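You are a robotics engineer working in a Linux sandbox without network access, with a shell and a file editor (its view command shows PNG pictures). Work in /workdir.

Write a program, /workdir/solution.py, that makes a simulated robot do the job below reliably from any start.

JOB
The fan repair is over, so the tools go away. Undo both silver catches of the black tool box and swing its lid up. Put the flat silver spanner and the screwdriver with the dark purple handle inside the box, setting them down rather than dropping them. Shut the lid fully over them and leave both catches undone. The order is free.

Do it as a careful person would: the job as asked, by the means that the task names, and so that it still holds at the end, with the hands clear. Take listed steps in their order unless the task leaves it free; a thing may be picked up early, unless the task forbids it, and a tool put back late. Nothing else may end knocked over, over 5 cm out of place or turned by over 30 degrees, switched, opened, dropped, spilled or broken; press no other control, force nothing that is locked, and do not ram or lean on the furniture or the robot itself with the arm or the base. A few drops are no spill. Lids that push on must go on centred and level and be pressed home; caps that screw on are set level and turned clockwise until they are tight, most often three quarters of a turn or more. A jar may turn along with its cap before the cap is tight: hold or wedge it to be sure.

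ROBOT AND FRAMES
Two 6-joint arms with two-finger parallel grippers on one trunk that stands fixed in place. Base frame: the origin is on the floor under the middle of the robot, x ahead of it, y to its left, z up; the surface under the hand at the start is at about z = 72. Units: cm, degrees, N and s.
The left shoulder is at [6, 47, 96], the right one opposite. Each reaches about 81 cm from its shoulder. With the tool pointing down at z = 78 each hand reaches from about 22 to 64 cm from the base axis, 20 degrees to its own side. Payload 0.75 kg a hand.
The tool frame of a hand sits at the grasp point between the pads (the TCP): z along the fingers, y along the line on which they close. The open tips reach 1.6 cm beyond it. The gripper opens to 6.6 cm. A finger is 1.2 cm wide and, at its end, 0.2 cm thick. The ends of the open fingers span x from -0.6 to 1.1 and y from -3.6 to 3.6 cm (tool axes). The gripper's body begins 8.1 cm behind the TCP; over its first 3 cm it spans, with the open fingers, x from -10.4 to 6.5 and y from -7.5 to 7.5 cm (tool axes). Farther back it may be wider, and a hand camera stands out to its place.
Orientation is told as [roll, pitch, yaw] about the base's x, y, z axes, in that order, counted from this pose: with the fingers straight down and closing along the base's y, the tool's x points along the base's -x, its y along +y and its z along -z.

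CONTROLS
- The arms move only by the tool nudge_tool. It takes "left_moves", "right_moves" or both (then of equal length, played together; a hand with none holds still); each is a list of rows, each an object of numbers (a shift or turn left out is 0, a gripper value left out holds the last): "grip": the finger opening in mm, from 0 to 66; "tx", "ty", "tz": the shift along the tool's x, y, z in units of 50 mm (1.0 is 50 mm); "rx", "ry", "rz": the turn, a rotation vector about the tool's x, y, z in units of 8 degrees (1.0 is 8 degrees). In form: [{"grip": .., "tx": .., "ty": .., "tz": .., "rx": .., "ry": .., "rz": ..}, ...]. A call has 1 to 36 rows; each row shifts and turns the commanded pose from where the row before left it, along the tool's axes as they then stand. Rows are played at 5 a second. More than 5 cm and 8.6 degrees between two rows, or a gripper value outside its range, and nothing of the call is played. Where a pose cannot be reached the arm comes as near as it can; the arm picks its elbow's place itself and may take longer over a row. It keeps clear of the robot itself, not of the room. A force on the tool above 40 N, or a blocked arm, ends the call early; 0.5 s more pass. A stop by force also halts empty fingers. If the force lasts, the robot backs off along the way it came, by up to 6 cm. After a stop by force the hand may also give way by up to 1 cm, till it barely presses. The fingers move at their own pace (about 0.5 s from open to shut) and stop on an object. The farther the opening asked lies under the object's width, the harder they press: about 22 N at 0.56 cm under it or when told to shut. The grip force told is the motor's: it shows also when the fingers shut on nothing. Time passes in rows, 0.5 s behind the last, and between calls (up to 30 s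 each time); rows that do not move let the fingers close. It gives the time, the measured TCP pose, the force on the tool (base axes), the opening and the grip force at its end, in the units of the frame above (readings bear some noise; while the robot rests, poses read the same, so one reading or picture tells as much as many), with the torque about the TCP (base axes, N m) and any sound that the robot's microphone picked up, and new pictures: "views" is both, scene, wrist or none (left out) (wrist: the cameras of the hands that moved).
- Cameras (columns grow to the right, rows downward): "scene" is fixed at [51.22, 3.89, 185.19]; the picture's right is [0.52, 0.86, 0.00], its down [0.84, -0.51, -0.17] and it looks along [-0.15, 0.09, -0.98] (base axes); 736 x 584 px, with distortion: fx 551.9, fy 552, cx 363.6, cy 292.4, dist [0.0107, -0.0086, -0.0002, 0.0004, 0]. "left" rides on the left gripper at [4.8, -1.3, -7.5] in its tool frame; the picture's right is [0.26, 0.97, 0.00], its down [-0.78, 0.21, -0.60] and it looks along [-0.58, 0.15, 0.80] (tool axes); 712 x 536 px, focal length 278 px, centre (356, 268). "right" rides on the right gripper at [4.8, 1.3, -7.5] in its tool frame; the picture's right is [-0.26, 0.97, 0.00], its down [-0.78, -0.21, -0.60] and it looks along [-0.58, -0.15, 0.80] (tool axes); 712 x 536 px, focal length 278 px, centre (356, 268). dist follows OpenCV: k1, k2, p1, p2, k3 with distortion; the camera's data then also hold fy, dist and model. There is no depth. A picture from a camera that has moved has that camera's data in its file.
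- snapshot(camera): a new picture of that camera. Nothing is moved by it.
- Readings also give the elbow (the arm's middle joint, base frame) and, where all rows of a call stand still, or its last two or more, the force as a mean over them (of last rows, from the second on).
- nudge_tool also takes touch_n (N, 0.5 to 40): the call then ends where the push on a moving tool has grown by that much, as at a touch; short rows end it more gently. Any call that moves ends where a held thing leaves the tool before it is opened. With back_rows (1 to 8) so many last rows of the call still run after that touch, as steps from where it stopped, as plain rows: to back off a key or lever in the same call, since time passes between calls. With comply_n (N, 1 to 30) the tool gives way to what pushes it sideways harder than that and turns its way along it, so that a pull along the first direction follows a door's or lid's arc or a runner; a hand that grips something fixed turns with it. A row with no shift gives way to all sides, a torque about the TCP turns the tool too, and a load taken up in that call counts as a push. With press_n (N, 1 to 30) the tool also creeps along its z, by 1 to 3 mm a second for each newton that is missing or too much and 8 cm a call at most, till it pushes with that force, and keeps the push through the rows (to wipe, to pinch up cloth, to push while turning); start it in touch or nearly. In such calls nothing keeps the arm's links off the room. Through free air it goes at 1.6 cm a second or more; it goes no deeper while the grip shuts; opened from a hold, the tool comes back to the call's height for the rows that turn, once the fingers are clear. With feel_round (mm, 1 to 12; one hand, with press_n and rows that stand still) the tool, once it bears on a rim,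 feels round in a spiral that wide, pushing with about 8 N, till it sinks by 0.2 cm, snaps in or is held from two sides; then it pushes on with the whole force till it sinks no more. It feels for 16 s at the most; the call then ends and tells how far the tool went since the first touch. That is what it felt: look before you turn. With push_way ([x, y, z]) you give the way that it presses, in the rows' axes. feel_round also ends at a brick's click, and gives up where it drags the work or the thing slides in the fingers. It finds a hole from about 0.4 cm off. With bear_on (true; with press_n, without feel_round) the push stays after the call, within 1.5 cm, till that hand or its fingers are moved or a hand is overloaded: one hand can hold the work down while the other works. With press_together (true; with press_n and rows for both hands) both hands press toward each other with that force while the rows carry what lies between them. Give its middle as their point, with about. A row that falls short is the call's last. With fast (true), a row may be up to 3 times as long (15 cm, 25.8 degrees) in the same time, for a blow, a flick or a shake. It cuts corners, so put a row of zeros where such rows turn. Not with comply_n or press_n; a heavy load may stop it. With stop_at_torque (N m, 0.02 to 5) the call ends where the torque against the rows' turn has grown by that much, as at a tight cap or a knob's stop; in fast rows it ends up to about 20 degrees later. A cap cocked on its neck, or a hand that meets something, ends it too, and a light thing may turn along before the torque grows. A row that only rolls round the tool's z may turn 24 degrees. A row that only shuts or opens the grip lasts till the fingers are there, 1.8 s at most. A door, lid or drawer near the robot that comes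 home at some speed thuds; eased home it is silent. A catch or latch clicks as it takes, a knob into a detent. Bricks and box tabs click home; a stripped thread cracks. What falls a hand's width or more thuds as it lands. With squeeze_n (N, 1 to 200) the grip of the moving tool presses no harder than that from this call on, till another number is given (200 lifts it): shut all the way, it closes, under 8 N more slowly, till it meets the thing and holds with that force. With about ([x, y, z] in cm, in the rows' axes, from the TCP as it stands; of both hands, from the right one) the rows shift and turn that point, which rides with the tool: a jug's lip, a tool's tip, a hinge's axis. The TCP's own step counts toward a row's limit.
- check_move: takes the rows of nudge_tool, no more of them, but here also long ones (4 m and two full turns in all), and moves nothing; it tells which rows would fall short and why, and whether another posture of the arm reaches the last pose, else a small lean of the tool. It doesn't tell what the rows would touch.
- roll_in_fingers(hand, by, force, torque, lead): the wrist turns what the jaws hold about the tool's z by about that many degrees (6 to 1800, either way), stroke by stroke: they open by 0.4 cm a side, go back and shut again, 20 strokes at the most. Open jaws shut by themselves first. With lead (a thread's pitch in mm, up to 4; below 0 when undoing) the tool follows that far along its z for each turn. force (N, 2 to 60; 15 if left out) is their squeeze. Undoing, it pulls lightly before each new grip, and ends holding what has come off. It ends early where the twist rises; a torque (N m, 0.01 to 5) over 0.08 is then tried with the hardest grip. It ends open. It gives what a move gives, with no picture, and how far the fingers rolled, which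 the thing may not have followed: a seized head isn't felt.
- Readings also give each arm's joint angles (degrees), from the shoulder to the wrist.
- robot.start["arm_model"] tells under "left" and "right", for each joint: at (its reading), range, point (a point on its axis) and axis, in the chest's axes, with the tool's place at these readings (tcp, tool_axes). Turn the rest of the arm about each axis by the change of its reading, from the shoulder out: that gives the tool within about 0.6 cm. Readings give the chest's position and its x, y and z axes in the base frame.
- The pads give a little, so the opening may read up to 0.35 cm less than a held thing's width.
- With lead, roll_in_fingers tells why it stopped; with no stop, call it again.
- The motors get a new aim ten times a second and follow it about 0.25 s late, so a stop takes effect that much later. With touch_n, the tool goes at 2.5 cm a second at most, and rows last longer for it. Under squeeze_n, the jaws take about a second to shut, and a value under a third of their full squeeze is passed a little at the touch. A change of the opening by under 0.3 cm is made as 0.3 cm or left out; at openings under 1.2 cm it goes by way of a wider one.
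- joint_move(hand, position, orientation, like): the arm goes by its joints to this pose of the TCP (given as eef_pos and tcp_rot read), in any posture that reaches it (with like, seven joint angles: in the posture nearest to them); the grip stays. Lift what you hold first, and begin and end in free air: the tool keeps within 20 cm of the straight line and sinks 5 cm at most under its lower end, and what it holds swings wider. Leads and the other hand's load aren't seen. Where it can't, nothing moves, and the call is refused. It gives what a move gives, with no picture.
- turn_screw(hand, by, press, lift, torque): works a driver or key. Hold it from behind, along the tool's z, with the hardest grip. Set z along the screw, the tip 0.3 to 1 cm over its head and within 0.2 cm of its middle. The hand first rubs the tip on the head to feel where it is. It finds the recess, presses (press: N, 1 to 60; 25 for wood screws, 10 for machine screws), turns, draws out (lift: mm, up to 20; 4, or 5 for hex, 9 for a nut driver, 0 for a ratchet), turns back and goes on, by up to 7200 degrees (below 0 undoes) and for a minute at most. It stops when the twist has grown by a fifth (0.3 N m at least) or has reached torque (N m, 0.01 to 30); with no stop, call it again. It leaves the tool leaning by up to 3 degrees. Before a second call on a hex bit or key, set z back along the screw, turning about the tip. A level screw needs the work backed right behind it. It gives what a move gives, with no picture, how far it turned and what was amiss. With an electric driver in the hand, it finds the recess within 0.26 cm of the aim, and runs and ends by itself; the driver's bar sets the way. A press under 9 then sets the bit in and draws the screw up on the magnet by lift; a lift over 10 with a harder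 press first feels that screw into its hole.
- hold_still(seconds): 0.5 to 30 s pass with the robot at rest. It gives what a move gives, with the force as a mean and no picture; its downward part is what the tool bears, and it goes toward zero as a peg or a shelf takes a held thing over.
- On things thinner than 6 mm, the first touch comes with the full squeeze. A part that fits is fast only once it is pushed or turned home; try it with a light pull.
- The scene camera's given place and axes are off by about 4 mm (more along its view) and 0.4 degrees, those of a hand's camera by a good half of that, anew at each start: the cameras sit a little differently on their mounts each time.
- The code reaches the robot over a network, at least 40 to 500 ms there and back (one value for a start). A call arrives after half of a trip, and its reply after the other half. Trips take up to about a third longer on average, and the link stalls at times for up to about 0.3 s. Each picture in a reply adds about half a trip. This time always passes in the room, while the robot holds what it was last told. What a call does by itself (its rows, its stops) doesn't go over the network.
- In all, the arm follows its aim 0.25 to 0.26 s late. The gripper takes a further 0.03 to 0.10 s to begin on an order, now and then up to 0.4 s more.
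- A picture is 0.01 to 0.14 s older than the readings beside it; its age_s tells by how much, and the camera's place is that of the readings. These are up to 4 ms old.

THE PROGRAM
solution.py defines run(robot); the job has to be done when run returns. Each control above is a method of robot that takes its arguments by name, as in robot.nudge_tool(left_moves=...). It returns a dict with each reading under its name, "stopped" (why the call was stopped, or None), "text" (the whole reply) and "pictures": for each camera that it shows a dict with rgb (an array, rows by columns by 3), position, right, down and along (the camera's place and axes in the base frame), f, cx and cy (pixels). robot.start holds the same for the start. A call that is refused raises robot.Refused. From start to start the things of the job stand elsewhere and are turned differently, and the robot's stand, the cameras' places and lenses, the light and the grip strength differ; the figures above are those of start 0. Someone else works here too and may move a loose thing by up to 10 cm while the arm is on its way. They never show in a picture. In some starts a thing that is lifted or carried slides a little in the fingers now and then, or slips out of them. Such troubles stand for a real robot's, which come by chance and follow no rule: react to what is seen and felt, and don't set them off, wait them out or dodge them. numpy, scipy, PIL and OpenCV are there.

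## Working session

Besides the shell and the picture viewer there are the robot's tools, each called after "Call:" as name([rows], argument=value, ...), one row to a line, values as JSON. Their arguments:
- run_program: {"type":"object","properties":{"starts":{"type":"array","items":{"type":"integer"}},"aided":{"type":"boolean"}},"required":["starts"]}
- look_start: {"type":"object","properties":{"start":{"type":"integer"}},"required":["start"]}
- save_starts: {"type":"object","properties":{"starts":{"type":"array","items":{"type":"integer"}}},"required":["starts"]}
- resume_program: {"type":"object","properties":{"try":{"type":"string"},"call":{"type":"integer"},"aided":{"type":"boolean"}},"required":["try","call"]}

Start 0 reads:
t: 0.0
left_eef_pos: [30.06, 46.96, 115.83]
left_tcp_rot: [0.0, 0.3, 0.1]
left_force: [-0.5, -0.2, 0.0]
left_torque: [-0.01, -0.02, -0.04]
left_finger_gap: 6.61
left_grip_force: 0.1
left_joint angles: [0.1, -19.3, 0.0, 90.8, 0.0, 108.8, 0.2]
left_elbow: [1.69, 47.01, 126.31]
right_eef_pos: [25.33, -14.15, 115.68]
right_tcp_rot: [-0.6, 0.3, 0.1]
right_force: [-0.4, -0.7, -0.8]
right_torque: [0.05, -0.03, 0.02]
right_finger_gap: 6.61
right_grip_force: 0.0
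right_joint angles: [59.5, 8.7, 0.0, 60.1, 0.0, 112.0, 59.4]
right_elbow: [11.3, -38.01, 124.8]
chest position: [0.01, 0.02, 95.99]
chest axes: [[1.0, -0.0002, 0.0], [0.0002, 1.0, 0.0], [0.0, 0.0, 1.0]]
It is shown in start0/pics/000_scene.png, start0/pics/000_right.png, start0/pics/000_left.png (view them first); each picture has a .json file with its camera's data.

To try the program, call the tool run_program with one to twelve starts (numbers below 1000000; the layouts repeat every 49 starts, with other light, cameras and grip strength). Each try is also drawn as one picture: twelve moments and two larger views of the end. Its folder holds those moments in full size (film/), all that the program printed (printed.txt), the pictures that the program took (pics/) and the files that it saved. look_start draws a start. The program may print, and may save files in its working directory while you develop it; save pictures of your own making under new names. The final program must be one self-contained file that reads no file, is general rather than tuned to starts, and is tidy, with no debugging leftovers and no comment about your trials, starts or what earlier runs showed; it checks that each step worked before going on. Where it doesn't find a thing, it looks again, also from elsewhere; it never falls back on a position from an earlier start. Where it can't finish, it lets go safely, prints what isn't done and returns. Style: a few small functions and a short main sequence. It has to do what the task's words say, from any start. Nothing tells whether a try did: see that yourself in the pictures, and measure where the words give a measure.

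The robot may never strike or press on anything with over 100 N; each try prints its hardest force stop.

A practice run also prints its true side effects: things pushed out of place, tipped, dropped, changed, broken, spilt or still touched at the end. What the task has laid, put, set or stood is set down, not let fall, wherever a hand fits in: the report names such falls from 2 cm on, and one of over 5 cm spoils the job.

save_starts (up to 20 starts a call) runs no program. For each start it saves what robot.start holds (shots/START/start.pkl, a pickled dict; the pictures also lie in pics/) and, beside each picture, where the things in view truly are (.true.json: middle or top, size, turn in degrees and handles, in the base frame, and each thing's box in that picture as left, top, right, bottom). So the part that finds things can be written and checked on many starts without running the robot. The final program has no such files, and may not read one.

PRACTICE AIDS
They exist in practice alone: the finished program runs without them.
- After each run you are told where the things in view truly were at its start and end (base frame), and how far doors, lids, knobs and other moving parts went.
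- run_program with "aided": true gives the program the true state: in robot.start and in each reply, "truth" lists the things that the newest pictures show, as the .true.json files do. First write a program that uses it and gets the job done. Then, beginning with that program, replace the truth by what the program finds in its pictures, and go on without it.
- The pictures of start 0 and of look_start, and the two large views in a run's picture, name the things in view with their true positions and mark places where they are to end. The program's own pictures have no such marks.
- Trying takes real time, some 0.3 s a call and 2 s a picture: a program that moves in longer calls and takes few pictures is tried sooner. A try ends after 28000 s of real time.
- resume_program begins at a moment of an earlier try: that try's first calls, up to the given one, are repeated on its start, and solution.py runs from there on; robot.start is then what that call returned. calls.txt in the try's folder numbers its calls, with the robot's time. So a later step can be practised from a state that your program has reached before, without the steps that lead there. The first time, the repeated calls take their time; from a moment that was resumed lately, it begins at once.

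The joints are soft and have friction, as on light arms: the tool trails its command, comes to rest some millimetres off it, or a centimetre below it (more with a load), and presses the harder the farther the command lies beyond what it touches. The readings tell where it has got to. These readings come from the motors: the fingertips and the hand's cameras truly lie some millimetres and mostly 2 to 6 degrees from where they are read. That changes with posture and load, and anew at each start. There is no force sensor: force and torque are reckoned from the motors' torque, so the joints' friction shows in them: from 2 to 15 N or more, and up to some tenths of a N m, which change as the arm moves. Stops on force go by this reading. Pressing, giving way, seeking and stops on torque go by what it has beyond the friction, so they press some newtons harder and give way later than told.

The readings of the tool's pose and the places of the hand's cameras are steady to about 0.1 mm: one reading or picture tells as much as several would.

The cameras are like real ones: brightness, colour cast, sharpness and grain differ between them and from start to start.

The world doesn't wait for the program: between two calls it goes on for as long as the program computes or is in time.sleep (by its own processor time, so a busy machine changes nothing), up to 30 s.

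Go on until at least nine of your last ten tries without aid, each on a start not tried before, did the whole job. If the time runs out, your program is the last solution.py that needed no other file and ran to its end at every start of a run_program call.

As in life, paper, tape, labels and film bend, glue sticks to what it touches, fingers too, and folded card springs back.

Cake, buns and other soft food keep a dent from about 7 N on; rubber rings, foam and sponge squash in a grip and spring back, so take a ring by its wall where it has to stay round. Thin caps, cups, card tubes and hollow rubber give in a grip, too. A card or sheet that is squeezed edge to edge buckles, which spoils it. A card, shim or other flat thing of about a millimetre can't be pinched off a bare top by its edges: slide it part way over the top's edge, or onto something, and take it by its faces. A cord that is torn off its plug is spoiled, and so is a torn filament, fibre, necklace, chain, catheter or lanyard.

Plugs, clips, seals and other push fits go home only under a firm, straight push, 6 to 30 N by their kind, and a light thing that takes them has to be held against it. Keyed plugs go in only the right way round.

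```bash
cd /workdir; ls -laR . | head -50; cat start0/pics/*.json; nproc; free -g; python3 -c "import sys, numpy, scipy, cv2, PIL; print(sys.version, numpy.__version__, scipy.__version__, cv2.__version__)"; pip list 2>/dev/null
```

```text
.:
total 16
drwxr-xr-x  4 agent agent 4096 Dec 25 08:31 .
drwxr-xr-x 22 root  root  4096 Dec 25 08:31 ..
drwxr-xr-x  2 agent agent 4096 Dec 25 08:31 pics
drwxr-xr-x  3 agent agent 4096 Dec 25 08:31 start0

./pics:
total 8
drwxr-xr-x 2 agent agent 4096 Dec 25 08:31 .
drwxr-xr-x 4 agent agent 4096 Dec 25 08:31 ..

./start0:
total 12
drwxr-xr-x 3 agent agent 4096 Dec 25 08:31 .
drwxr-xr-x 4 agent agent 4096 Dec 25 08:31 ..
drwxr-xr-x 2 agent agent 4096 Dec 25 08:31 pics

./start0/pics:
total 1648
drwxr-xr-x 2 agent agent   4096 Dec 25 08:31 .
drwxr-xr-x 3 agent agent   4096 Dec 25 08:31 ..
-rw-r--r-- 1 agent agent    195 Jan  1  1970 000_left.json
-rw-r--r-- 1 agent agent 509619 Jan  1  1970 000_left.png
-rw-r--r-- 1 agent agent    198 Jan  1  1970 000_right.json
-rw-r--r-- 1 agent agent 529435 Jan  1  1970 000_right.png
-rw-r--r-- 1 agent agent    272 Jan  1  1970 000_scene.json
-rw-r--r-- 1 agent agent 621744 Jan  1  1970 000_scene.png
{"position": [25.35, 45.8, 123.27], "right": [-0.2589, 0.9659, 0.0007], "down": [0.7775, 0.2079, 0.5935], "along": [0.5732, 0.1542, -0.8048], "f": 278.1, "cx": 356.0, "cy": 268.0, "age_s": 0.106}{"position": [20.71, -12.73, 123.06], "right": [0.2539, 0.9672, -0.0117], "down": [0.7785, -0.1971, 0.5958], "along": [0.574, -0.1604, -0.8029], "f": 278.1, "cx": 356.0, "cy": 268.0, "age_s": 0.126}{"position": [51.22, 3.89, 185.19], "right": [0.5184, 0.8551, 0.0], "down": [0.842, -0.5104, -0.1745], "along": [-0.1492, 0.0904, -0.9847], "f": 551.9, "cx": 363.6, "cy": 292.4, "fy": 552.0, "dist": [0.0107, -0.0086, -0.0002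, 0.0004, 0], "model": "radial", "age_s": 0.105}2
               total        used        free      shared  buff/cache   available
Mem:               3           0           3           0           0           3
Swap:              0           0           0
3.13.15 (main, Aug  5 2026, 12:25:43) [GCC 15.3.0] 2.3.5 1.16.1 4.12.0
```

View /workdir/start0/pics/000_scene.png

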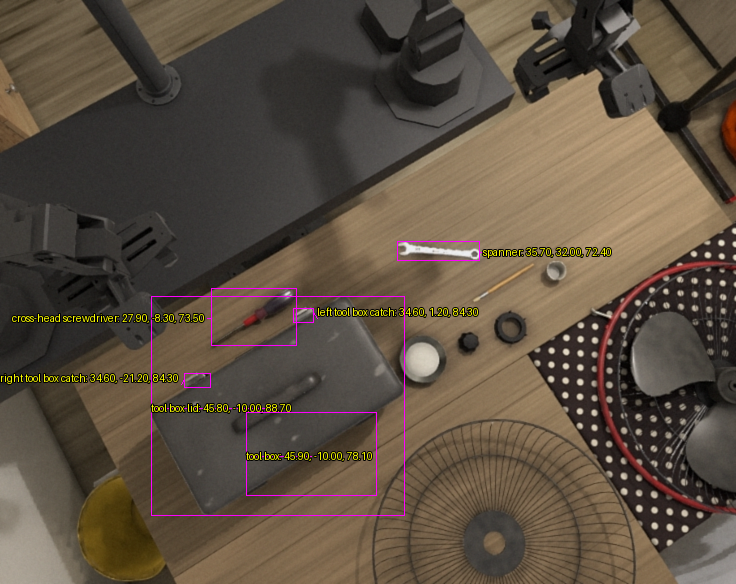

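View /workdir/start0/pics/000_right.png

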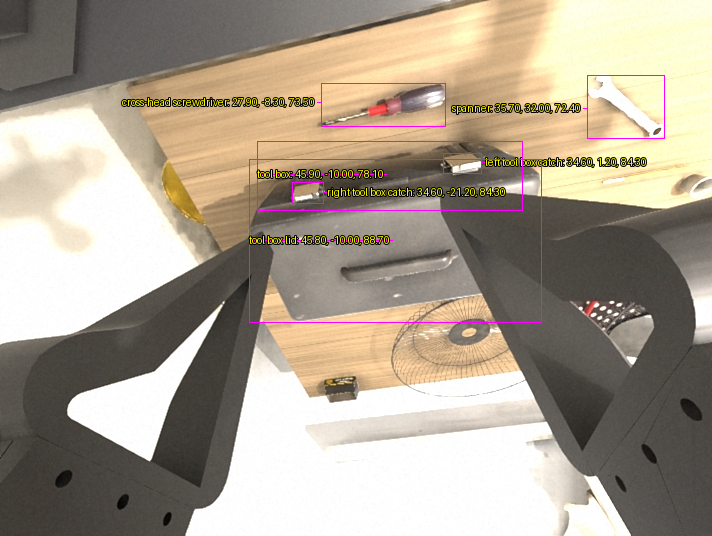

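View /workdir/start0/pics/000_left.png

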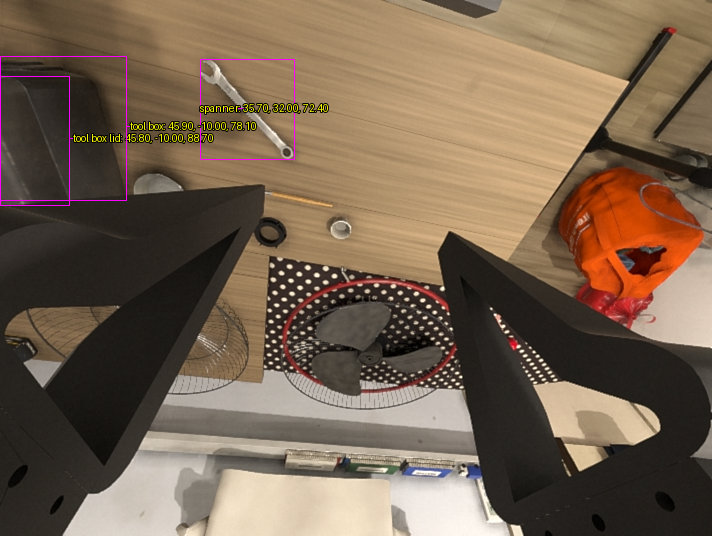

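Call:
save_starts(starts=[0,1,2,3,4,5,6,7,8,9,10,11,12,13,14,15,16,17,18,19])

```text
shots/0: start.pkl, pics/000_scene.true.json, pics/000_right.true.json, pics/000_left.true.json
shots/1: start.pkl, pics/000_scene.true.json, pics/000_right.true.json, pics/000_left.true.json
shots/2: start.pkl, pics/000_scene.true.json, pics/000_right.true.json, pics/000_left.true.json
shots/3: start.pkl, pics/000_scene.true.json, pics/000_right.true.json, pics/000_left.true.json
shots/4: start.pkl, pics/000_scene.true.json, pics/000_right.true.json, pics/000_left.true.json
shots/5: start.pkl, pics/000_scene.true.json, pics/000_right.true.json, pics/000_left.true.json
shots/6: start.pkl, pics/000_scene.true.json, pics/000_right.true.json, pics/000_left.true.json
shots/7: start.pkl, pics/000_scene.true.json, pics/000_right.true.json, pics/000_left.true.json
shots/8: start.pkl, pics/000_scene.true.json, pics/000_right.true.json, pics/000_left.true.json
shots/9: start.pkl, pics/000_scene.true.json, pics/000_right.true.json, pics/000_left.true.json
shots/10: start.pkl, pics/000_scene.true.json, pics/000_right.true.json, pics/000_left.true.json
shots/11: start.pkl, pics/000_scene.true.json, pics/000_right.true.json, pics/000_left.true.json
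shots/12: start.pkl, pics/000_scene.true.json, pics/000_right.true.json, pics/000_left.true.json
shots/13: start.pkl, pics/000_scene.true.json, pics/000_right.true.json, pics/000_left.true.json
shots/14: start.pkl, pics/000_scene.true.json, pics/000_right.true.json, pics/000_left.true.json
shots/15: start.pkl, pics/000_scene.true.json, pics/000_right.true.json, pics/000_left.true.json
shots/16: start.pkl, pics/000_scene.true.json, pics/000_right.true.json, pics/000_left.true.json
shots/17: start.pkl, pics/000_scene.true.json, pics/000_right.true.json, pics/000_left.true.json
shots/18: start.pkl, pics/000_scene.true.json, pics/000_right.true.json, pics/000_left.true.json
shots/19: start.pkl, pics/000_scene.true.json, pics/000_right.true.json, pics/000_left.true.json
```

Call:
look_start(start=1)

```text
t: 0.0
left_eef_pos: [25.91, 13.21, 115.68]
left_tcp_rot: [0.6, 0.3, -0.1]
left_force: [0.1, 0.7, -0.7]
left_torque: [-0.03, -0.04, 0.0]
left_finger_gap: 6.6
left_grip_force: 0.0
left_joint angles: [59.5, 11.3, 0.0, 56.4, 0.0, 113.0, 59.4]
left_elbow: [11.89, 36.9, 124.31]
right_eef_pos: [26.62, -11.5, 115.71]
right_tcp_rot: [-0.5, 0.2, -0.1]
right_force: [-0.8, -0.1, 0.3]
right_torque: [-0.03, -0.01, -0.01]
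right_finger_gap: 6.6
right_grip_force: 0.0
right_joint angles: [59.9, 16.0, 0.0, 49.4, -0.1, 115.1, 59.9]
right_elbow: [12.99, -34.9, 123.19]
chest position: [0.0, -0.0, 96.01]
chest axes: [[1.0, -0.0002, 0.0], [0.0002, 1.0, 0.0], [0.0, 0.0, 1.0]]
pictures: runs/002_start1/pics/000_scene.png, runs/002_start1/pics/000_right.png, runs/002_start1/pics/000_left.png
```

```bash
cd /workdir; ls shots/0 shots/0/pics; cat shots/0/pics/000_scene.true.json; echo; python3 -c "
import pickle
d=pickle.load(open('shots/0/start.pkl','rb'))
for k,v in d.items():
    if k=='pictures':
        for c,p in v.items(): print(c,{a:(b.shape if a=='rgb' else b) for a,b in p.items()})
    else: print(k,':',v)
"
```

```text
shots/0:
pics
start.pkl

shots/0/pics:
000_left.json
000_left.png
000_left.true.json
000_right.json
000_right.png
000_right.true.json
000_scene.json
000_scene.png
000_scene.true.json
{"time_s": 0.0, "things": [{"name": "left tool box catch", "centre": [34.6, 1.2, 84.3], "handles": [[34.3, 1.2, 86.6]], "moves": "turns", "axis": [0.0, -1.0, 0.0], "pivot": [35.2, 1.2, 82.3], "now": 0.0, "shut_open": [0.0, 100.0], "box": [293, 308, 313, 322]}, {"name": "right tool box catch", "centre": [34.6, -21.2, 84.3], "handles": [[34.2, -21.2, 86.6]], "moves": "turns", "axis": [0.0, -1.0, 0.0], "pivot": [35.2, -21.2, 82.3], "now": 0.0, "shut_open": [0.0, 100.0], "box": [184, 373, 210, 387]}, {"name": "tool box lid", "centre": [45.8, -10.0, 88.7], "handles": [[35.3, -10.0, 85.0]], "moves": "turns", "axis": [0.0, 1.0, 0.0], "pivot": [56.6, -10.0, 84.4], "now": -0.0, "shut_open": [0.0, 105.0], "box": [151, 296, 404, 515]}, {"name": "spanner", "centre": [35.7, 32.0, 72.4], "size": [17.4, 3.0, 0.9], "yaw": -126.0, "tilt": 1, "foot_top_z": [71.8, 72.9], "handles": [[35.6, 32.0, 72.4]], "box": [397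, 241, 479, 260]}, {"name": "tool box", "centre": [45.9, -10.0, 78.1], "size": [40.0, 21.0, 12.3], "yaw": -90.0, "tilt": 0, "foot_top_z": [72.0, 84.3], "box": [246, 412, 376, 495]}, {"name": "cross-head screwdriver", "centre": [27.9, -8.3, 73.5], "size": [19.2, 2.6, 3.0], "yaw": -88.0, "tilt": 0, "foot_top_z": [72.0, 75.0], "box": [211, 288, 296, 345]}]}
stopped : None
text : t: 0.0
left_eef_pos: [30.06, 46.96, 115.83]
left_tcp_rot: [0.0, 0.3, 0.1]
left_force: [-0.5, -0.2, 0.0]
left_torque: [-0.01, -0.02, -0.04]
left_finger_gap: 6.61
left_grip_force: 0.1
left_joint angles: [0.1, -19.3, 0.0, 90.8, 0.0, 108.8, 0.2]
left_elbow: [1.69, 47.01, 126.31]
right_eef_pos: [25.33, -14.15, 115.68]
right_tcp_rot: [-0.6, 0.3, 0.1]
right_force: [-0.4, -0.7, -0.8]
right_torque: [0.05, -0.03, 0.02]
right_finger_gap: 6.61
right_grip_force: 0.0
right_joint angles: [59.5, 8.7, 0.0, 60.1, 0.0, 112.0, 59.4]
right_elbow: [11.3, -38.01, 124.8]
chest position: [0.01, 0.02, 95.99]
chest axes: [[1.0, -0.0002, 0.0], [0.0002, 1.0, 0.0], [0.0, 0.0, 1.0]]
t : 0.0
left_eef_pos : [30.06, 46.96, 115.83]
left_tcp_rot : [0.0, 0.3, 0.1]
left_force : [-0.5, -0.2, 0.0]
left_torque : [-0.01, -0.02, -0.04]
left_finger_gap : 6.61
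left_grip_force : 0.1
left_joint angles : [0.1, -19.3, 0.0, 90.8, 0.0, 108.8, 0.2]
left_elbow : [1.69, 47.01, 126.31]
right_eef_pos : [25.33, -14.15, 115.68]
right_tcp_rot : [-0.6, 0.3, 0.1]
right_force : [-0.4, -0.7, -0.8]
right_torque : [0.05, -0.03, 0.02]
right_finger_gap : 6.61
right_grip_force : 0.0
right_joint angles : [59.5, 8.7, 0.0, 60.1, 0.0, 112.0, 59.4]
right_elbow : [11.3, -38.01, 124.8]
chest position : [0.01, 0.02, 95.99]
chest axes : [[1.0, -0.0002, 0.0], [0.0002, 1.0, 0.0], [0.0, 0.0, 1.0]]
scene {'position': array([ 51.22,   3.89, 185.19]), 'right': array([0.5184, 0.8551, 0.    ]), 'down': array([ 0.842 , -0.5104, -0.1745]), 'along': array([-0.1492,  0.0904, -0.9847]), 'f': 551.9, 'cx': 363.6, 'cy': 292.4, 'fy': 552.0, 'dist': array([ 0.0107, -0.0086, -0.0002,  0.0004,  0.    ]), 'model': 'radial', 'age_s': 0.105, 'rgb': (584, 736, 3)}
right {'position': array([ 20.71, -12.73, 123.06]), 'right': array([ 0.2539,  0.9672, -0.0117]), 'down': array([ 0.7785, -0.1971,  0.5958]), 'along': array([ 0.574 , -0.1604, -0.8029]), 'f': 278.1, 'cx': 356.0, 'cy': 268.0, 'age_s': 0.126, 'rgb': (536, 712, 3)}
left {'position': array([ 25.35,  45.8 , 123.27]), 'right': array([-2.589e-01,  9.659e-01,  7.000e-04]), 'down': array([0.7775, 0.2079, 0.5935]), 'along': array([ 0.5732,  0.1542, -0.8048]), 'f': 278.1, 'cx': 356.0, 'cy': 268.0, 'age_s': 0.106, 'rgb': (536, 712, 3)}
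arm_model : {'left': {'at': [0.11, -19.27, 0.0, 90.79, -0.05, 108.83, 0.17], 'range': [[-175.0, 175.0], [-104.0, 70.0], [0.0, 0.0], [2.0, 178.0], [-175.0, 175.0], [-105.0, 126.0], [-175.0, 175.0]], 'point': [[6.0, 47.0, -4.81], [6.0, 47.0, 0.0], [6.0, 47.0, 0.0], [1.72, 47.01, 30.28], [20.69, 46.97, 36.62], [30.18, 46.95, 39.79], [30.11, 46.96, 29.32]], 'axis': [[0.0, 0.0, -1.0], [0.002, 1.0, 0.0], [0.0, 0.0, 0.0], [0.002, 1.0, 0.0], [-0.9484, 0.0019, -0.317], [0.0017, 1.0, 0.0008], [0.0061, -0.0008, 1.0]], 'slides': [False, False, False, False, False, False, False], 'tcp': [30.06, 46.97, 19.82], 'tool_axes': [[-1.0, -0.0021, 0.0053], [-0.0021, 1.0, 0.0008], [-0.0053, 0.0008, -1.0]]}, 'right': {'at': [59.54, 8.66, 0.0, 60.07, 0.0, 111.95, 59.41], 'range': [[-175.0, 175.0], [-104.0, 70.0], [0.0, 0.0], [2.0, 178.0], [-175.0, 175.0], [-105.0, 126.0], [-175.0, 175.0]], 'point': [[6.0, -47.0, -4.8], [6.0, -47.0, 0.0], [6.0, -47.0, 0.0], [11.28, -38.03, 28.76], [20.72, -21.97, 36.02], [25.45, -13.93, 39.64], [25.39, -14.04, 29.17]], 'axis': [[0.0, 0.0, 1.0], [-0.862, 0.507, 0.0], [0.0, 0.0, 0.0], [-0.862, 0.507, 0.0], [0.4724, 0.8032, 0.3628], [-0.8619, 0.507, -0.0001], [-0.006, -0.0103, -0.9999]], 'slides': [False, False, False, False, False, False, False], 'tcp': [25.34, -14.14, 19.67], 'tool_axes': [[-1.0, -0.0013, 0.0052], [-0.0014, 0.9999, -0.0103], [-0.0052, -0.0103, -0.9999]]}}
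```

Call:
save_starts(starts=[20,21,22,23,24,25,26,27,28,29,30,31,32,33,34,35,36,37,38,39])

```text
shots/20: start.pkl, pics/000_scene.true.json, pics/000_right.true.json, pics/000_left.true.json
shots/21: start.pkl, pics/000_scene.true.json, pics/000_right.true.json, pics/000_left.true.json
shots/22: start.pkl, pics/000_scene.true.json, pics/000_right.true.json, pics/000_left.true.json
shots/23: start.pkl, pics/000_scene.true.json, pics/000_right.true.json, pics/000_left.true.json
shots/24: start.pkl, pics/000_scene.true.json, pics/000_right.true.json, pics/000_left.true.json
shots/25: start.pkl, pics/000_scene.true.json, pics/000_right.true.json, pics/000_left.true.json
shots/26: start.pkl, pics/000_scene.true.json, pics/000_right.true.json, pics/000_left.true.json
shots/27: start.pkl, pics/000_scene.true.json, pics/000_right.true.json, pics/000_left.true.json
shots/28: start.pkl, pics/000_scene.true.json, pics/000_right.true.json, pics/000_left.true.json
shots/29: start.pkl, pics/000_scene.true.json, pics/000_right.true.json, pics/000_left.true.json
shots/30: start.pkl, pics/000_scene.true.json, pics/000_right.true.json, pics/000_left.true.json
shots/31: start.pkl, pics/000_scene.true.json, pics/000_right.true.json, pics/000_left.true.json
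shots/32: start.pkl, pics/000_scene.true.json, pics/000_right.true.json, pics/000_left.true.json
shots/33: start.pkl, pics/000_scene.true.json, pics/000_right.true.json, pics/000_left.true.json
shots/34: start.pkl, pics/000_scene.true.json, pics/000_right.true.json, pics/000_left.true.json
shots/35: start.pkl, pics/000_scene.true.json, pics/000_right.true.json, pics/000_left.true.json
shots/36: start.pkl, pics/000_scene.true.json, pics/000_right.true.json, pics/000_left.true.json
shots/37: start.pkl, pics/000_scene.true.json, pics/000_right.true.json, pics/000_left.true.json
shots/38: start.pkl, pics/000_scene.true.json, pics/000_right.true.json, pics/000_left.true.json
shots/39: start.pkl, pics/000_scene.true.json, pics/000_right.true.json, pics/000_left.true.json
```

```bash
cd /workdir; cat > tab.py <<'E'
import json,pickle,sys,os
for s in range(49):
    if not os.path.exists(f'shots/{s}'): continue
    th={}
    for c in ['left','right','scene']:
        for t in json.load(open(f'shots/{s}/pics/000_{c}.true.json'))['things']: th[t['name']]=t
    d=pickle.load(open(f'shots/{s}/start.pkl','rb'))
    b=th['tool box'];sp=th.get('spanner');sd=th.get('cross-head screwdriver')
    f=lambda t: (t['centre'],t['yaw'],t['size']) if t else None
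    print(s,'box',f(b),'sp',f(sp),'sd',f(sd), [k for k in th if k not in ['tool box','spanner','cross-head screwdriver','left tool box catch','right tool box catch','tool box lid']])
    print('    ', th['left tool box catch']['pivot'],th['right tool box catch']['pivot'],th['tool box lid']['pivot'],'L',d['left_eef_pos'],'R',d['right_eef_pos'],'cam',d['pictures']['scene']['position'], d['chest position'])
E
python3 tab.py
```

```text
0 box ([45.9, -10.0, 78.1], -90.0, [40.0, 21.0, 12.3]) sp ([35.7, 32.0, 72.4], -126.0, [17.4, 3.0, 0.9]) sd ([27.9, -8.3, 73.5], -88.0, [19.2, 2.6, 3.0]) []
     [35.2, 1.2, 82.3] [35.2, -21.2, 82.3] [56.6, -10.0, 84.4] L [30.06, 46.96, 115.83] R [25.33, -14.15, 115.68] cam [ 51.22   3.89 185.19] [0.01, 0.02, 95.99]
1 box ([45.9, -6.2, 78.1], -96.0, [40.0, 21.0, 12.3]) sp ([33.3, 44.8, 72.4], 156.0, [17.4, 3.0, 0.9]) sd ([31.8, 26.3, 73.5], 113.0, [19.2, 2.6, 3.0]) []
     [36.4, 6.0, 82.3] [34.1, -16.2, 82.3] [56.5, -7.3, 84.4] L [25.91, 13.21, 115.68] R [26.62, -11.5, 115.71] cam [ 49.46  25.36 184.3 ] [0.0, -0.0, 96.01]
2 box ([45.9, -5.0, 78.1], -90.0, [40.0, 21.0, 12.3]) sp ([29.5, 29.8, 72.4], 149.0, [17.4, 3.0, 0.9]) sd ([31.7, 2.9, 73.5], -89.0, [19.2, 2.6, 3.0]) []
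     [35.2, 6.2, 82.3] [35.2, -16.2, 82.3] [56.6, -5.0, 84.4] L [26.38, 12.08, 115.69] R [30.8, -17.53, 115.74] cam [ 15.51  -3.3  178.41] [0.0, 0.0, 95.99]
3 box ([45.6, -7.4, 78.1], -92.0, [40.0, 21.0, 12.3]) sp ([30.4, 31.4, 72.4], -147.0, [17.4, 3.0, 0.9]) sd ([25.9, 4.2, 73.5], 72.0, [19.2, 2.6, 3.0]) []
     [35.2, 4.1, 82.3] [34.6, -18.3, 82.3] [56.3, -7.7, 84.4] L [26.87, 10.98, 115.64] R [25.61, -13.62, 115.72] cam [ -3.01   9.   178.67] [-0.01, -0.01, 96.0]
4 box ([50.9, -5.0, 78.1], -90.0, [40.0, 21.0, 12.3]) sp ([39.8, 20.7, 72.4], -7.0, [17.4, 3.0, 0.9]) sd ([33.6, -0.7, 73.5], -71.0, [19.2, 2.6, 3.0]) []
     [40.2, 6.2, 82.3] [40.2, -16.2, 82.3] [61.6, -5.0, 84.4] L [27.74, 8.51, 115.66] R [25.64, -13.49, 115.71] cam [4.4360e+01 1.5000e-01 1.7696e+02] [0.0, -0.01, 96.02]
5 box ([50.5, -9.1, 78.1], -86.0, [40.0, 21.0, 12.3]) sp ([38.6, 30.8, 72.4], -32.0, [17.4, 3.0, 0.9]) sd ([30.0, 9.3, 73.5], -103.0, [19.2, 2.6, 3.0]) []
     [39.1, 1.3, 82.3] [40.6, -21.0, 82.3] [61.2, -8.4, 84.4] L [30.08, 47.05, 115.77] R [26.28, -12.24, 115.75] cam [ 22.37  21.34 222.32] [0.0, -0.01, 96.0]
6 box ([46.7, -7.8, 78.1], 94.0, [40.0, 21.0, 12.3]) sp ([28.7, 28.6, 72.4], 39.0, [17.4, 3.0, 0.9]) sd ([25.4, 2.3, 73.5], -85.0, [19.2, 2.6, 3.0]) []
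     [58.2, -18.2, 82.3] [56.5, 4.2, 82.3] [36.0, -8.6, 84.4] L [26.4, 12.14, 115.76] R [30.61, -17.74, 115.79] cam [ 40.57   7.47 182.52] [0.0, 0.01, 96.02]
7 box ([45.6, -16.8, 78.1], -87.0, [40.0, 21.0, 12.3]) sp ([33.5, 31.8, 72.4], 29.0, [17.4, 3.0, 0.9]) sd ([28.0, 11.4, 73.5], -163.0, [19.2, 2.6, 3.0]) []
     [34.4, -6.1, 82.3] [35.4, -28.5, 82.3] [56.3, -16.3, 84.4] L [30.0, 47.04, 115.79] R [29.04, -20.35, 115.77] cam [ 14.68  22.58 186.09] [-0.01, 0.0, 96.0]
8 box ([52.1, -2.8, 78.1], -81.0, [40.0, 21.0, 12.3]) sp ([36.1, 35.6, 72.4], 152.0, [17.4, 3.0, 0.9]) sd ([31.1, 17.3, 73.5], 100.0, [19.2, 2.6, 3.0]) []
     [39.8, 6.5, 82.3] [43.3, -15.6, 82.3] [62.7, -1.1, 84.4] L [27.52, 9.2, 115.65] R [27.8, -8.44, 115.66] cam [ 55.41 -16.23 179.33] [-0.0, 0.01, 96.0]
9 box ([50.9, -5.0, 78.1], -90.0, [40.0, 21.0, 12.3]) sp ([37.3, 29.7, 72.4], 128.0, [17.4, 3.0, 0.9]) sd ([32.0, 1.0, 73.5], -120.0, [19.2, 2.6, 3.0]) []
     [40.2, 6.2, 82.3] [40.2, -16.2, 82.3] [61.6, -5.0, 84.4] L [27.62, 9.02, 115.62] R [30.9, -17.43, 115.76] cam [  4.78  -8.43 174.83] [0.02, 0.01, 95.99]
10 box ([51.2, -13.4, 78.1], -93.0, [40.0, 21.0, 12.3]) sp ([32.4, 26.3, 72.4], -5.0, [17.4, 3.0, 0.9]) sd ([30.8, -8.3, 73.5], -118.0, [19.2, 2.6, 3.0]) []
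     [41.1, -1.7, 82.3] [39.9, -24.0, 82.3] [61.9, -13.9, 84.4] L [30.02, 47.03, 115.8] R [30.32, -18.37, 115.75] cam [ 61.36  20.78 184.84] [0.02, 0.01, 96.01]
11 box ([50.9, -5.0, 78.1], -90.0, [40.0, 21.0, 12.3]) sp ([24.9, 20.3, 72.4], -91.0, [17.4, 3.0, 0.9]) sd ([30.0, -2.7, 73.5], -138.0, [19.2, 2.6, 3.0]) []
     [40.2, 6.2, 82.3] [40.2, -16.2, 82.3] [61.6, -5.0, 84.4] L [27.19, 10.26, 115.73] R [30.18, -18.54, 115.76] cam [ 50.84 -13.28 176.07] [-0.01, -0.0, 96.01]
12 box ([45.6, -5.2, 78.1], 96.0, [40.0, 21.0, 12.3]) sp ([25.7, 26.4, 72.4], -95.0, [17.4, 3.0, 0.9]) sd ([27.4, 3.9, 73.5], 107.0, [19.2, 2.6, 3.0]) []
     [57.4, -15.3, 82.3] [55.1, 7.0, 82.3] [35.0, -6.3, 84.4] L [27.69, 8.8, 115.63] R [25.0, -65.99, 114.79] cam [ 42.63 -20.07 195.37] [-0.02, -0.0, 96.0]
13 box ([50.9, -5.0, 78.1], -90.0, [40.0, 21.0, 12.3]) sp ([37.6, 35.2, 72.4], -24.0, [17.4, 3.0, 0.9]) sd ([32.1, 12.5, 73.5], -114.0, [19.2, 2.6, 3.0]) []
     [40.2, 6.2, 82.3] [40.2, -16.2, 82.3] [61.6, -5.0, 84.4] L [25.99, 12.89, 115.71] R [26.88, -10.87, 115.67] cam [ 41.98 -14.73 179.71] [0.0, 0.01, 95.97]
14 box ([47.4, -4.6, 78.1], -91.0, [40.0, 21.0, 12.3]) sp ([32.4, 37.3, 72.4], -89.0, [17.4, 3.0, 0.9]) sd ([32.8, -0.7, 73.5], -94.0, [19.2, 2.6, 3.0]) []
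     [37.0, 6.9, 82.3] [36.4, -15.5, 82.3] [58.1, -4.9, 84.4] L [27.68, 8.92, 115.64] R [25.8, -13.21, 115.72] cam [ 47.94  38.06 178.87] [0.0, 0.01, 96.0]
15 box ([48.1, -10.3, 78.1], -91.0, [40.0, 21.0, 12.3]) sp ([30.7, 24.9, 72.4], 130.0, [17.4, 3.0, 0.9]) sd ([28.1, -15.6, 73.5], -119.0, [19.2, 2.6, 3.0]) []
     [37.5, 1.0, 82.3] [37.3, -21.4, 82.3] [58.8, -10.4, 84.4] L [30.04, 46.97, 115.81] R [25.5, -13.77, 115.75] cam [ 46.32   9.48 186.85] [-0.0, -0.01, 96.01]
16 box ([47.5, -2.0, 78.1], 101.0, [40.0, 21.0, 12.3]) sp ([28.7, 36.6, 72.4], -128.0, [17.4, 3.0, 0.9]) sd ([28.1, 12.4, 73.5], 84.0, [19.2, 2.6, 3.0]) []
     [60.1, -11.0, 82.3] [55.9, 11.0, 82.3] [37.0, -4.0, 84.4] L [26.68, 11.46, 115.74] R [26.22, -12.37, 115.7] cam [ 37.28  40.17 179.91] [-0.01, -0.01, 96.0]
17 box ([55.9, -5.0, 78.1], -90.0, [40.0, 21.0, 12.3]) sp ([38.2, 25.3, 72.4], -43.0, [17.4, 3.0, 0.9]) sd ([39.0, -6.5, 73.5], -113.0, [19.2, 2.6, 3.0]) []
     [45.2, 6.2, 82.3] [45.2, -16.2, 82.3] [66.6, -5.0, 84.4] L [27.16, 10.37, 115.63] R [26.51, -11.56, 115.67] cam [ 57.56  11.18 177.45] [0.02, -0.01, 95.99]
18 box ([50.9, -5.0, 78.1], -90.0, [40.0, 21.0, 12.3]) sp ([31.6, 30.7, 72.4], 151.0, [17.4, 3.0, 0.9]) sd ([30.1, 5.5, 73.5], 37.0, [19.2, 2.6, 3.0]) []
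     [40.2, 6.2, 82.3] [40.2, -16.2, 82.3] [61.6, -5.0, 84.4] L [27.22, 10.06, 115.62] R [27.28, -9.97, 115.7] cam [ 50.38 -16.7  215.42] [0.0, -0.01, 96.01]
19 box ([50.9, 0.0, 78.1], -90.0, [40.0, 21.0, 12.3]) sp ([42.2, 35.3, 72.4], 97.0, [17.4, 3.0, 0.9]) sd ([33.8, 6.3, 73.5], -71.0, [19.2, 2.6, 3.0]) []
     [40.2, 11.2, 82.3] [40.2, -11.2, 82.3] [61.6, 0.0, 84.4] L [26.03, 12.89, 115.67] R [28.04, -7.41, 115.52] cam [ 42.51  -7.65 180.39] [0.01, 0.0, 95.99]
20 box ([42.6, -26.5, 78.1], 36.0, [40.0, 21.0, 12.3]) sp ([63.1, 18.9, 72.4], -83.0, [17.4, 3.0, 0.9]) sd ([30.4, -5.6, 73.5], -146.0, [19.2, 2.6, 3.0]) []
     [39.7, -41.7, 82.3] [57.9, -28.6, 82.3] [36.3, -17.8, 84.4] L [30.04, 47.0, 115.77] R [34.87, -46.63, 115.83] cam [ 59.88 -19.13 188.  ] [-0.0, 0.01, 96.0]
21 box ([55.9, 0.0, 78.1], -90.0, [40.0, 21.0, 12.3]) sp ([38.6, 36.3, 72.4], -8.0, [17.4, 3.0, 0.9]) sd ([29.3, 17.4, 73.5], -92.0, [19.2, 2.6, 3.0]) []
     [45.2, 11.2, 82.3] [45.2, -11.2, 82.3] [66.6, 0.0, 84.4] L [30.41, 18.23, 115.74] R [27.8, -8.44, 115.67] cam [ 62.82  -4.54 214.85] [0.02, -0.0, 96.01]
22 box ([51.3, -6.1, 78.1], -90.0, [40.0, 21.0, 12.3]) sp ([43.1, 27.4, 72.4], -132.0, [17.4, 3.0, 0.9]) sd ([28.6, -3.5, 73.5], 117.0, [19.2, 2.6, 3.0]) []
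     [40.5, 5.0, 82.3] [40.7, -17.4, 82.3] [62.0, -6.0, 84.4] L [30.05, 47.01, 115.79] R [29.69, -19.39, 115.72] cam [  1.05  18.8  180.69] [0.0, -0.02, 96.01]
23 box ([53.8, -11.7, 78.1], -84.0, [40.0, 21.0, 12.3]) sp ([48.3, 21.0, 72.4], 146.0, [17.4, 3.0, 0.9]) sd ([30.5, -16.3, 73.5], -104.0, [19.2, 2.6, 3.0]) []
     [41.9, -1.8, 82.3] [44.4, -24.1, 82.3] [64.4, -10.5, 84.4] L [30.03, 47.04, 115.8] R [29.84, -19.12, 115.74] cam [  9.32   9.98 186.55] [0.01, -0.01, 96.0]
24 box ([44.7, -4.5, 78.1], 90.0, [40.0, 21.0, 12.3]) sp ([36.5, 30.4, 72.4], -79.0, [17.4, 3.0, 0.9]) sd ([21.6, -7.4, 73.5], -93.0, [19.2, 2.6, 3.0]) []
     [55.4, -15.7, 82.3] [55.4, 6.7, 82.3] [34.0, -4.5, 84.4] L [27.73, 8.75, 115.72] R [30.5, -18.06, 115.73] cam [ 46.27  15.41 180.62] [0.01, 0.01, 96.0]
25 box ([56.1, -7.6, 78.1], -91.0, [40.0, 21.0, 12.3]) sp ([41.8, 22.0, 72.4], 94.0, [17.4, 3.0, 0.9]) sd ([31.5, 7.5, 73.5], 108.0, [19.2, 2.6, 3.0]) []
     [45.6, 3.8, 82.3] [45.2, -18.6, 82.3] [66.8, -7.8, 84.4] L [27.02, 10.73, 115.64] R [30.45, -18.13, 115.76] cam [ 51.63 -11.03 180.55] [-0.0, 0.0, 96.0]
26 box ([48.6, -19.1, 78.1], 86.0, [40.0, 21.0, 12.3]) sp ([41.3, 23.0, 72.4], -147.0, [17.4, 3.0, 0.9]) sd ([26.7, -14.8, 73.5], 67.0, [19.2, 2.6, 3.0]) []
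     [58.5, -31.0, 82.3] [60.1, -8.7, 82.3] [37.9, -18.4, 84.4] L [30.04, 47.02, 115.78] R [27.25, -22.65, 115.8] cam [ 53.91  15.67 189.36] [-0.0, -0.0, 95.99]
27 box ([47.1, -9.5, 78.1], -93.0, [40.0, 21.0, 12.3]) sp ([36.4, 22.5, 72.4], 0.0, [17.4, 3.0, 0.9]) sd ([25.4, -2.1, 73.5], -97.0, [19.2, 2.6, 3.0]) []
     [37.0, 2.3, 82.3] [35.8, -20.1, 82.3] [57.8, -10.1, 84.4] L [30.03, 47.05, 115.74] R [31.0, -17.3, 115.75] cam [  4.77  21.26 220.81] [0.0, -0.0, 95.99]
28 box ([50.9, 0.0, 78.1], -90.0, [40.0, 21.0, 12.3]) sp ([38.3, 32.8, 72.4], -18.0, [17.4, 3.0, 0.9]) sd ([28.6, 16.5, 73.5], -42.0, [19.2, 2.6, 3.0]) []
     [40.2, 11.2, 82.3] [40.2, -11.2, 82.3] [61.6, 0.0, 84.4] L [29.65, 19.51, 115.75] R [27.96, -7.89, 115.67] cam [ 42.49 -24.33 212.82] [0.0, -0.01, 95.99]
29 box ([46.9, 4.3, 78.1], 81.0, [40.0, 21.0, 12.3]) sp ([43.5, 42.4, 72.4], 103.0, [17.4, 3.0, 0.9]) sd ([25.0, 17.6, 73.5], 86.0, [19.2, 2.6, 3.0]) []
     [55.7, -8.4, 82.3] [59.2, 13.7, 82.3] [36.3, 5.9, 84.4] L [30.05, 18.84, 115.82] R [30.1, -46.98, 115.82] cam [ 72.12  -0.29 185.76] [-0.01, 0.01, 96.01]
30 box ([55.9, 0.0, 78.1], -90.0, [40.0, 21.0, 12.3]) sp ([46.7, 40.9, 72.4], 104.0, [17.4, 3.0, 0.9]) sd ([36.0, 6.3, 73.5], 72.0, [19.2, 2.6, 3.0]) []
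     [45.2, 11.2, 82.3] [45.2, -11.2, 82.3] [66.6, 0.0, 84.4] L [26.57, 11.76, 115.65] R [27.36, -9.55, 115.67] cam [ 38.25  -3.39 219.6 ] [0.0, -0.02, 96.0]
31 box ([48.0, -1.9, 78.1], -101.0, [40.0, 21.0, 12.3]) sp ([33.2, 43.0, 72.4], -170.0, [17.4, 3.0, 0.9]) sd ([27.3, 25.0, 73.5], 74.0, [19.2, 2.6, 3.0]) []
     [39.7, 11.2, 82.3] [35.3, -10.8, 82.3] [58.5, -4.0, 84.4] L [30.59, 17.98, 115.69] R [27.73, -8.63, 115.68] cam [ -1.41  22.98 180.21] [-0.01, 0.0, 95.99]
32 box ([48.8, 1.8, 78.1], -78.0, [40.0, 21.0, 12.3]) sp ([35.0, 55.1, 72.4], -113.0, [17.4, 3.0, 0.9]) sd ([26.5, 27.9, 73.5], 68.0, [19.2, 2.6, 3.0]) []
     [36.0, 10.5, 82.3] [40.7, -11.4, 82.3] [59.3, 4.0, 84.4] L [29.05, 20.24, 115.7] R [30.02, -47.03, 115.83] cam [  6.13  -3.43 195.47] [0.0, -0.02, 95.99]
33 box ([51.9, -11.3, 78.1], -83.0, [40.0, 21.0, 12.3]) sp ([50.8, 26.7, 72.4], -98.0, [17.4, 3.0, 0.9]) sd ([35.0, -3.9, 73.5], -90.0, [19.2, 2.6, 3.0]) []
     [40.0, -1.4, 82.3] [42.6, -23.7, 82.3] [62.5, -10.1, 84.4] L [30.01, 46.97, 115.82] R [30.67, -17.84, 115.77] cam [ 55.73  15.8  186.95] [-0.01, -0.02, 95.98]
34 box ([45.9, -2.0, 78.1], -93.0, [40.0, 21.0, 12.3]) sp ([28.0, 30.0, 72.4], 134.0, [17.4, 3.0, 0.9]) sd ([30.0, 11.1, 73.5], -90.0, [19.2, 2.6, 3.0]) []
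     [35.9, 9.8, 82.3] [34.6, -12.6, 82.3] [56.6, -2.6, 84.4] L [30.04, 18.86, 115.68] R [27.27, -9.9, 115.65] cam [ 29.55 -15.76 177.76] [0.0, -0.01, 95.99]
35 box ([51.9, -14.4, 78.1], -91.0, [40.0, 21.0, 12.3]) sp ([33.4, 27.1, 72.4], 45.0, [17.4, 3.0, 0.9]) sd ([36.9, -8.1, 73.5], -89.0, [19.2, 2.6, 3.0]) []
     [41.3, -3.1, 82.3] [41.1, -25.5, 82.3] [62.6, -14.5, 84.4] L [30.04, 46.95, 115.81] R [31.04, -28.07, 115.8] cam [ 44.36 -11.91 186.85] [0.0, -0.01, 95.99]
36 box ([55.9, 0.0, 78.1], -90.0, [40.0, 21.0, 12.3]) sp ([33.5, 25.2, 72.4], 89.0, [17.4, 3.0, 0.9]) sd ([34.1, 3.9, 73.5], 75.0, [19.2, 2.6, 3.0]) []
     [45.2, 11.2, 82.3] [45.2, -11.2, 82.3] [66.6, 0.0, 84.4] L [26.93, 10.92, 115.67] R [26.92, -10.87, 115.66] cam [ 40.67  30.97 177.42] [-0.01, -0.0, 96.01]
37 box ([50.9, -5.0, 78.1], -90.0, [40.0, 21.0, 12.3]) sp ([28.4, 38.1, 72.4], -92.0, [17.4, 3.0, 0.9]) sd ([32.3, -2.4, 73.5], -73.0, [19.2, 2.6, 3.0]) []
     [40.2, 6.2, 82.3] [40.2, -16.2, 82.3] [61.6, -5.0, 84.4] L [27.16, 10.31, 115.63] R [30.82, -17.59, 115.72] cam [ 40.12   9.62 186.12] [-0.0, -0.03, 96.0]
38 box ([46.5, -1.0, 78.1], -92.0, [40.0, 21.0, 12.3]) sp ([42.0, 26.6, 72.4], -2.0, [17.4, 3.0, 0.9]) sd ([27.1, -2.8, 73.5], -108.0, [19.2, 2.6, 3.0]) []
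     [36.1, 10.5, 82.3] [35.5, -11.9, 82.3] [57.2, -1.3, 84.4] L [25.4, 14.1, 118.29] R [27.68, -8.75, 115.66] cam [ 30.82  11.69 178.09] [0.0, -0.01, 96.0]
39 box ([55.9, 0.0, 78.1], -90.0, [40.0, 21.0, 12.3]) sp ([37.2, 40.0, 72.4], 92.0, [17.4, 3.0, 0.9]) sd ([36.2, 12.4, 73.5], 102.0, [19.2, 2.6, 3.0]) []
     [45.2, 11.2, 82.3] [45.2, -11.2, 82.3] [66.6, 0.0, 84.4] L [25.68, 13.6, 115.73] R [27.32, -9.9, 115.62] cam [ 65.96  -5.99 178.28] [0.01, -0.01, 96.01]
```

```bash
cd /workdir; mkdir -p v; cat > mont.py <<'E'
import sys,cv2,numpy as np
def mont(ims,cols,scale=1.0,labels=None):
    ims=[cv2.resize(i,None,fx=scale,fy=scale,interpolation=cv2.INTER_AREA if scale<1 else cv2.INTER_CUBIC) for i in ims]
    h=max(i.shape[0] for i in ims);w=max(i.shape[1] for i in ims)
    rows=(len(ims)+cols-1)//cols
    M=np.zeros((rows*h,cols*w,3),np.uint8)
    for k,i in enumerate(ims):
        if labels: 
            i=i.copy();cv2.putText(i,str(labels[k]),(4,16),0,0.55,(0,255,255),2)
        M[k//cols*h:k//cols*h+i.shape[0],k%cols*w:k%cols*w+i.shape[1]]=i
    return M
if __name__=='__main__':
    out,cols,scale=sys.argv[1],int(sys.argv[2]),float(sys.argv[3])
    fs=sys.argv[4:]
    cv2.imwrite(out,mont([cv2.imread(f) for f in fs],cols,scale,[f.replace('/pics','').replace('.png','')[-22:] for f in fs]))
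E
python3 mont.py v/a.png 4 0.6 $(for i in 1 2 3 4 5 6 7 8 9 10 11 12; do echo shots/$i/pics/000_scene.png; done)
```

```text
(no output)
```

View /workdir/v/a.png

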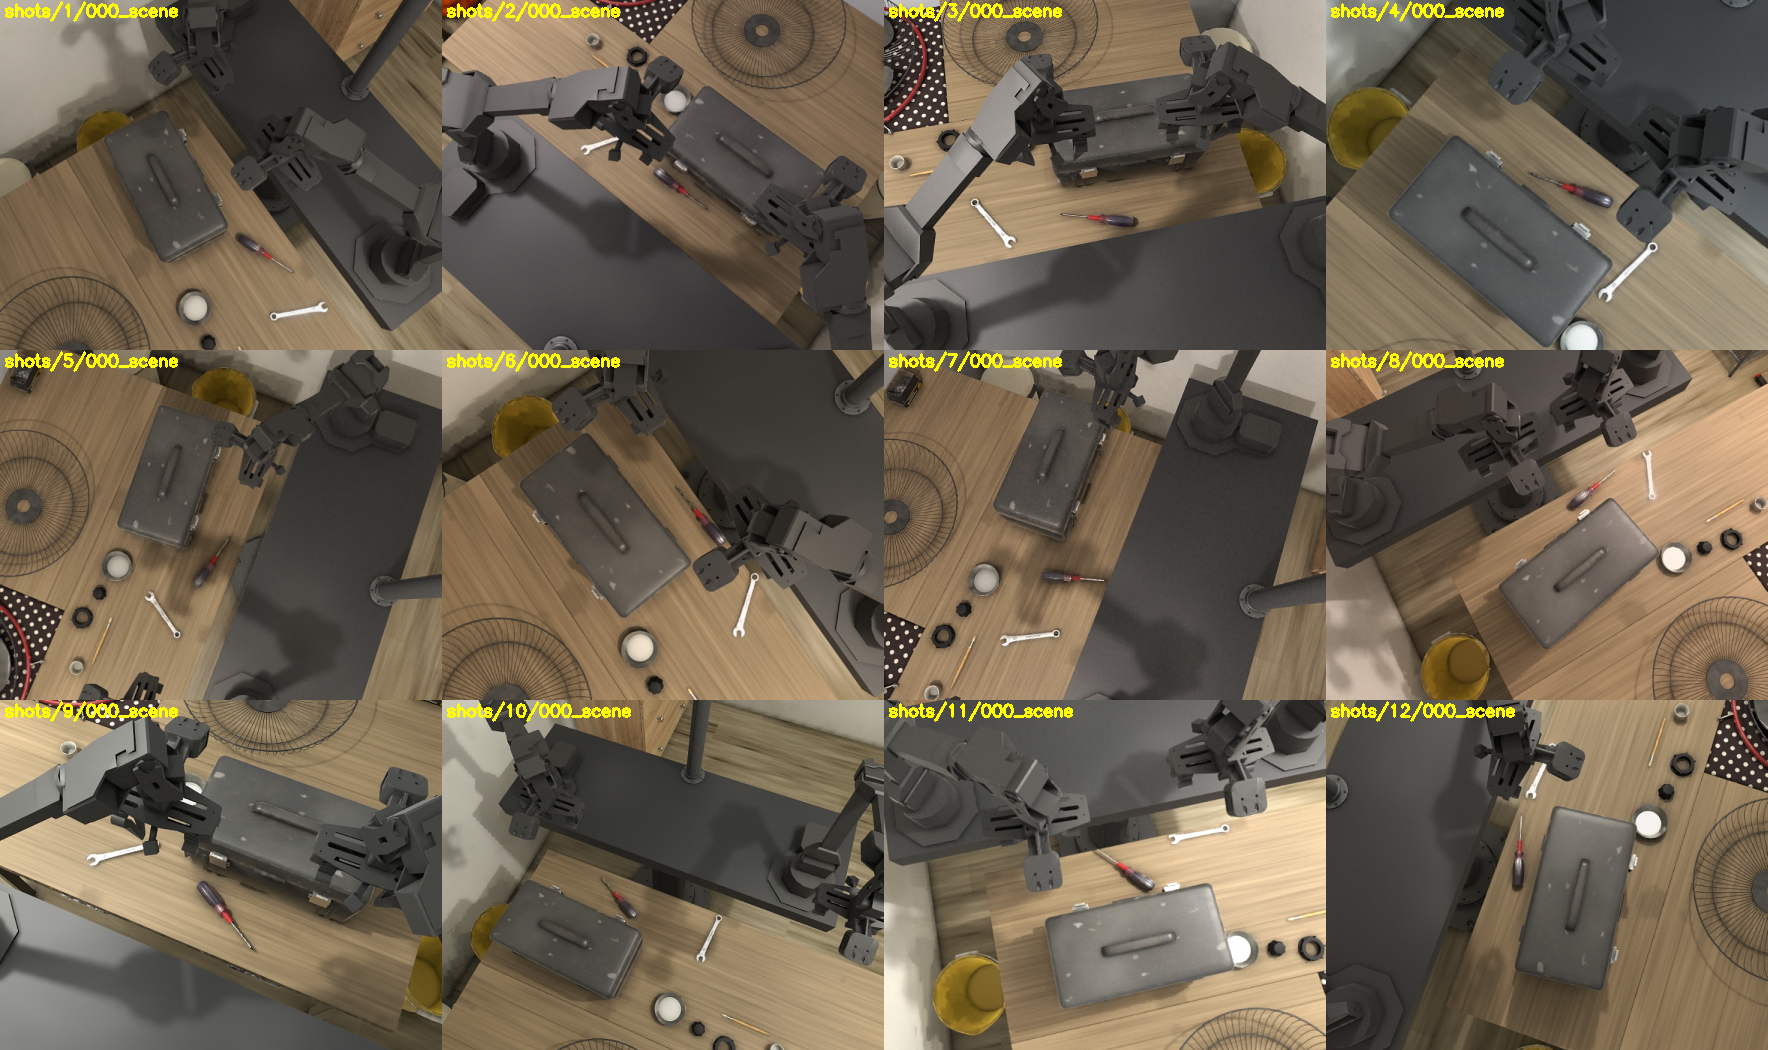

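```bash
cd /workdir; python3 mont.py v/a.png 3 0.8 $(for i in 16 20 24 26 29 14; do echo shots/$i/pics/000_scene.png; done); python3 mont.py v/b.png 3 0.8 shots/20/pics/000_right.png shots/20/pics/000_left.png shots/24/pics/000_right.png shots/9/pics/000_right.png shots/17/pics/000_right.png shots/17/pics/000_left.png
```

```text
(no output)
```

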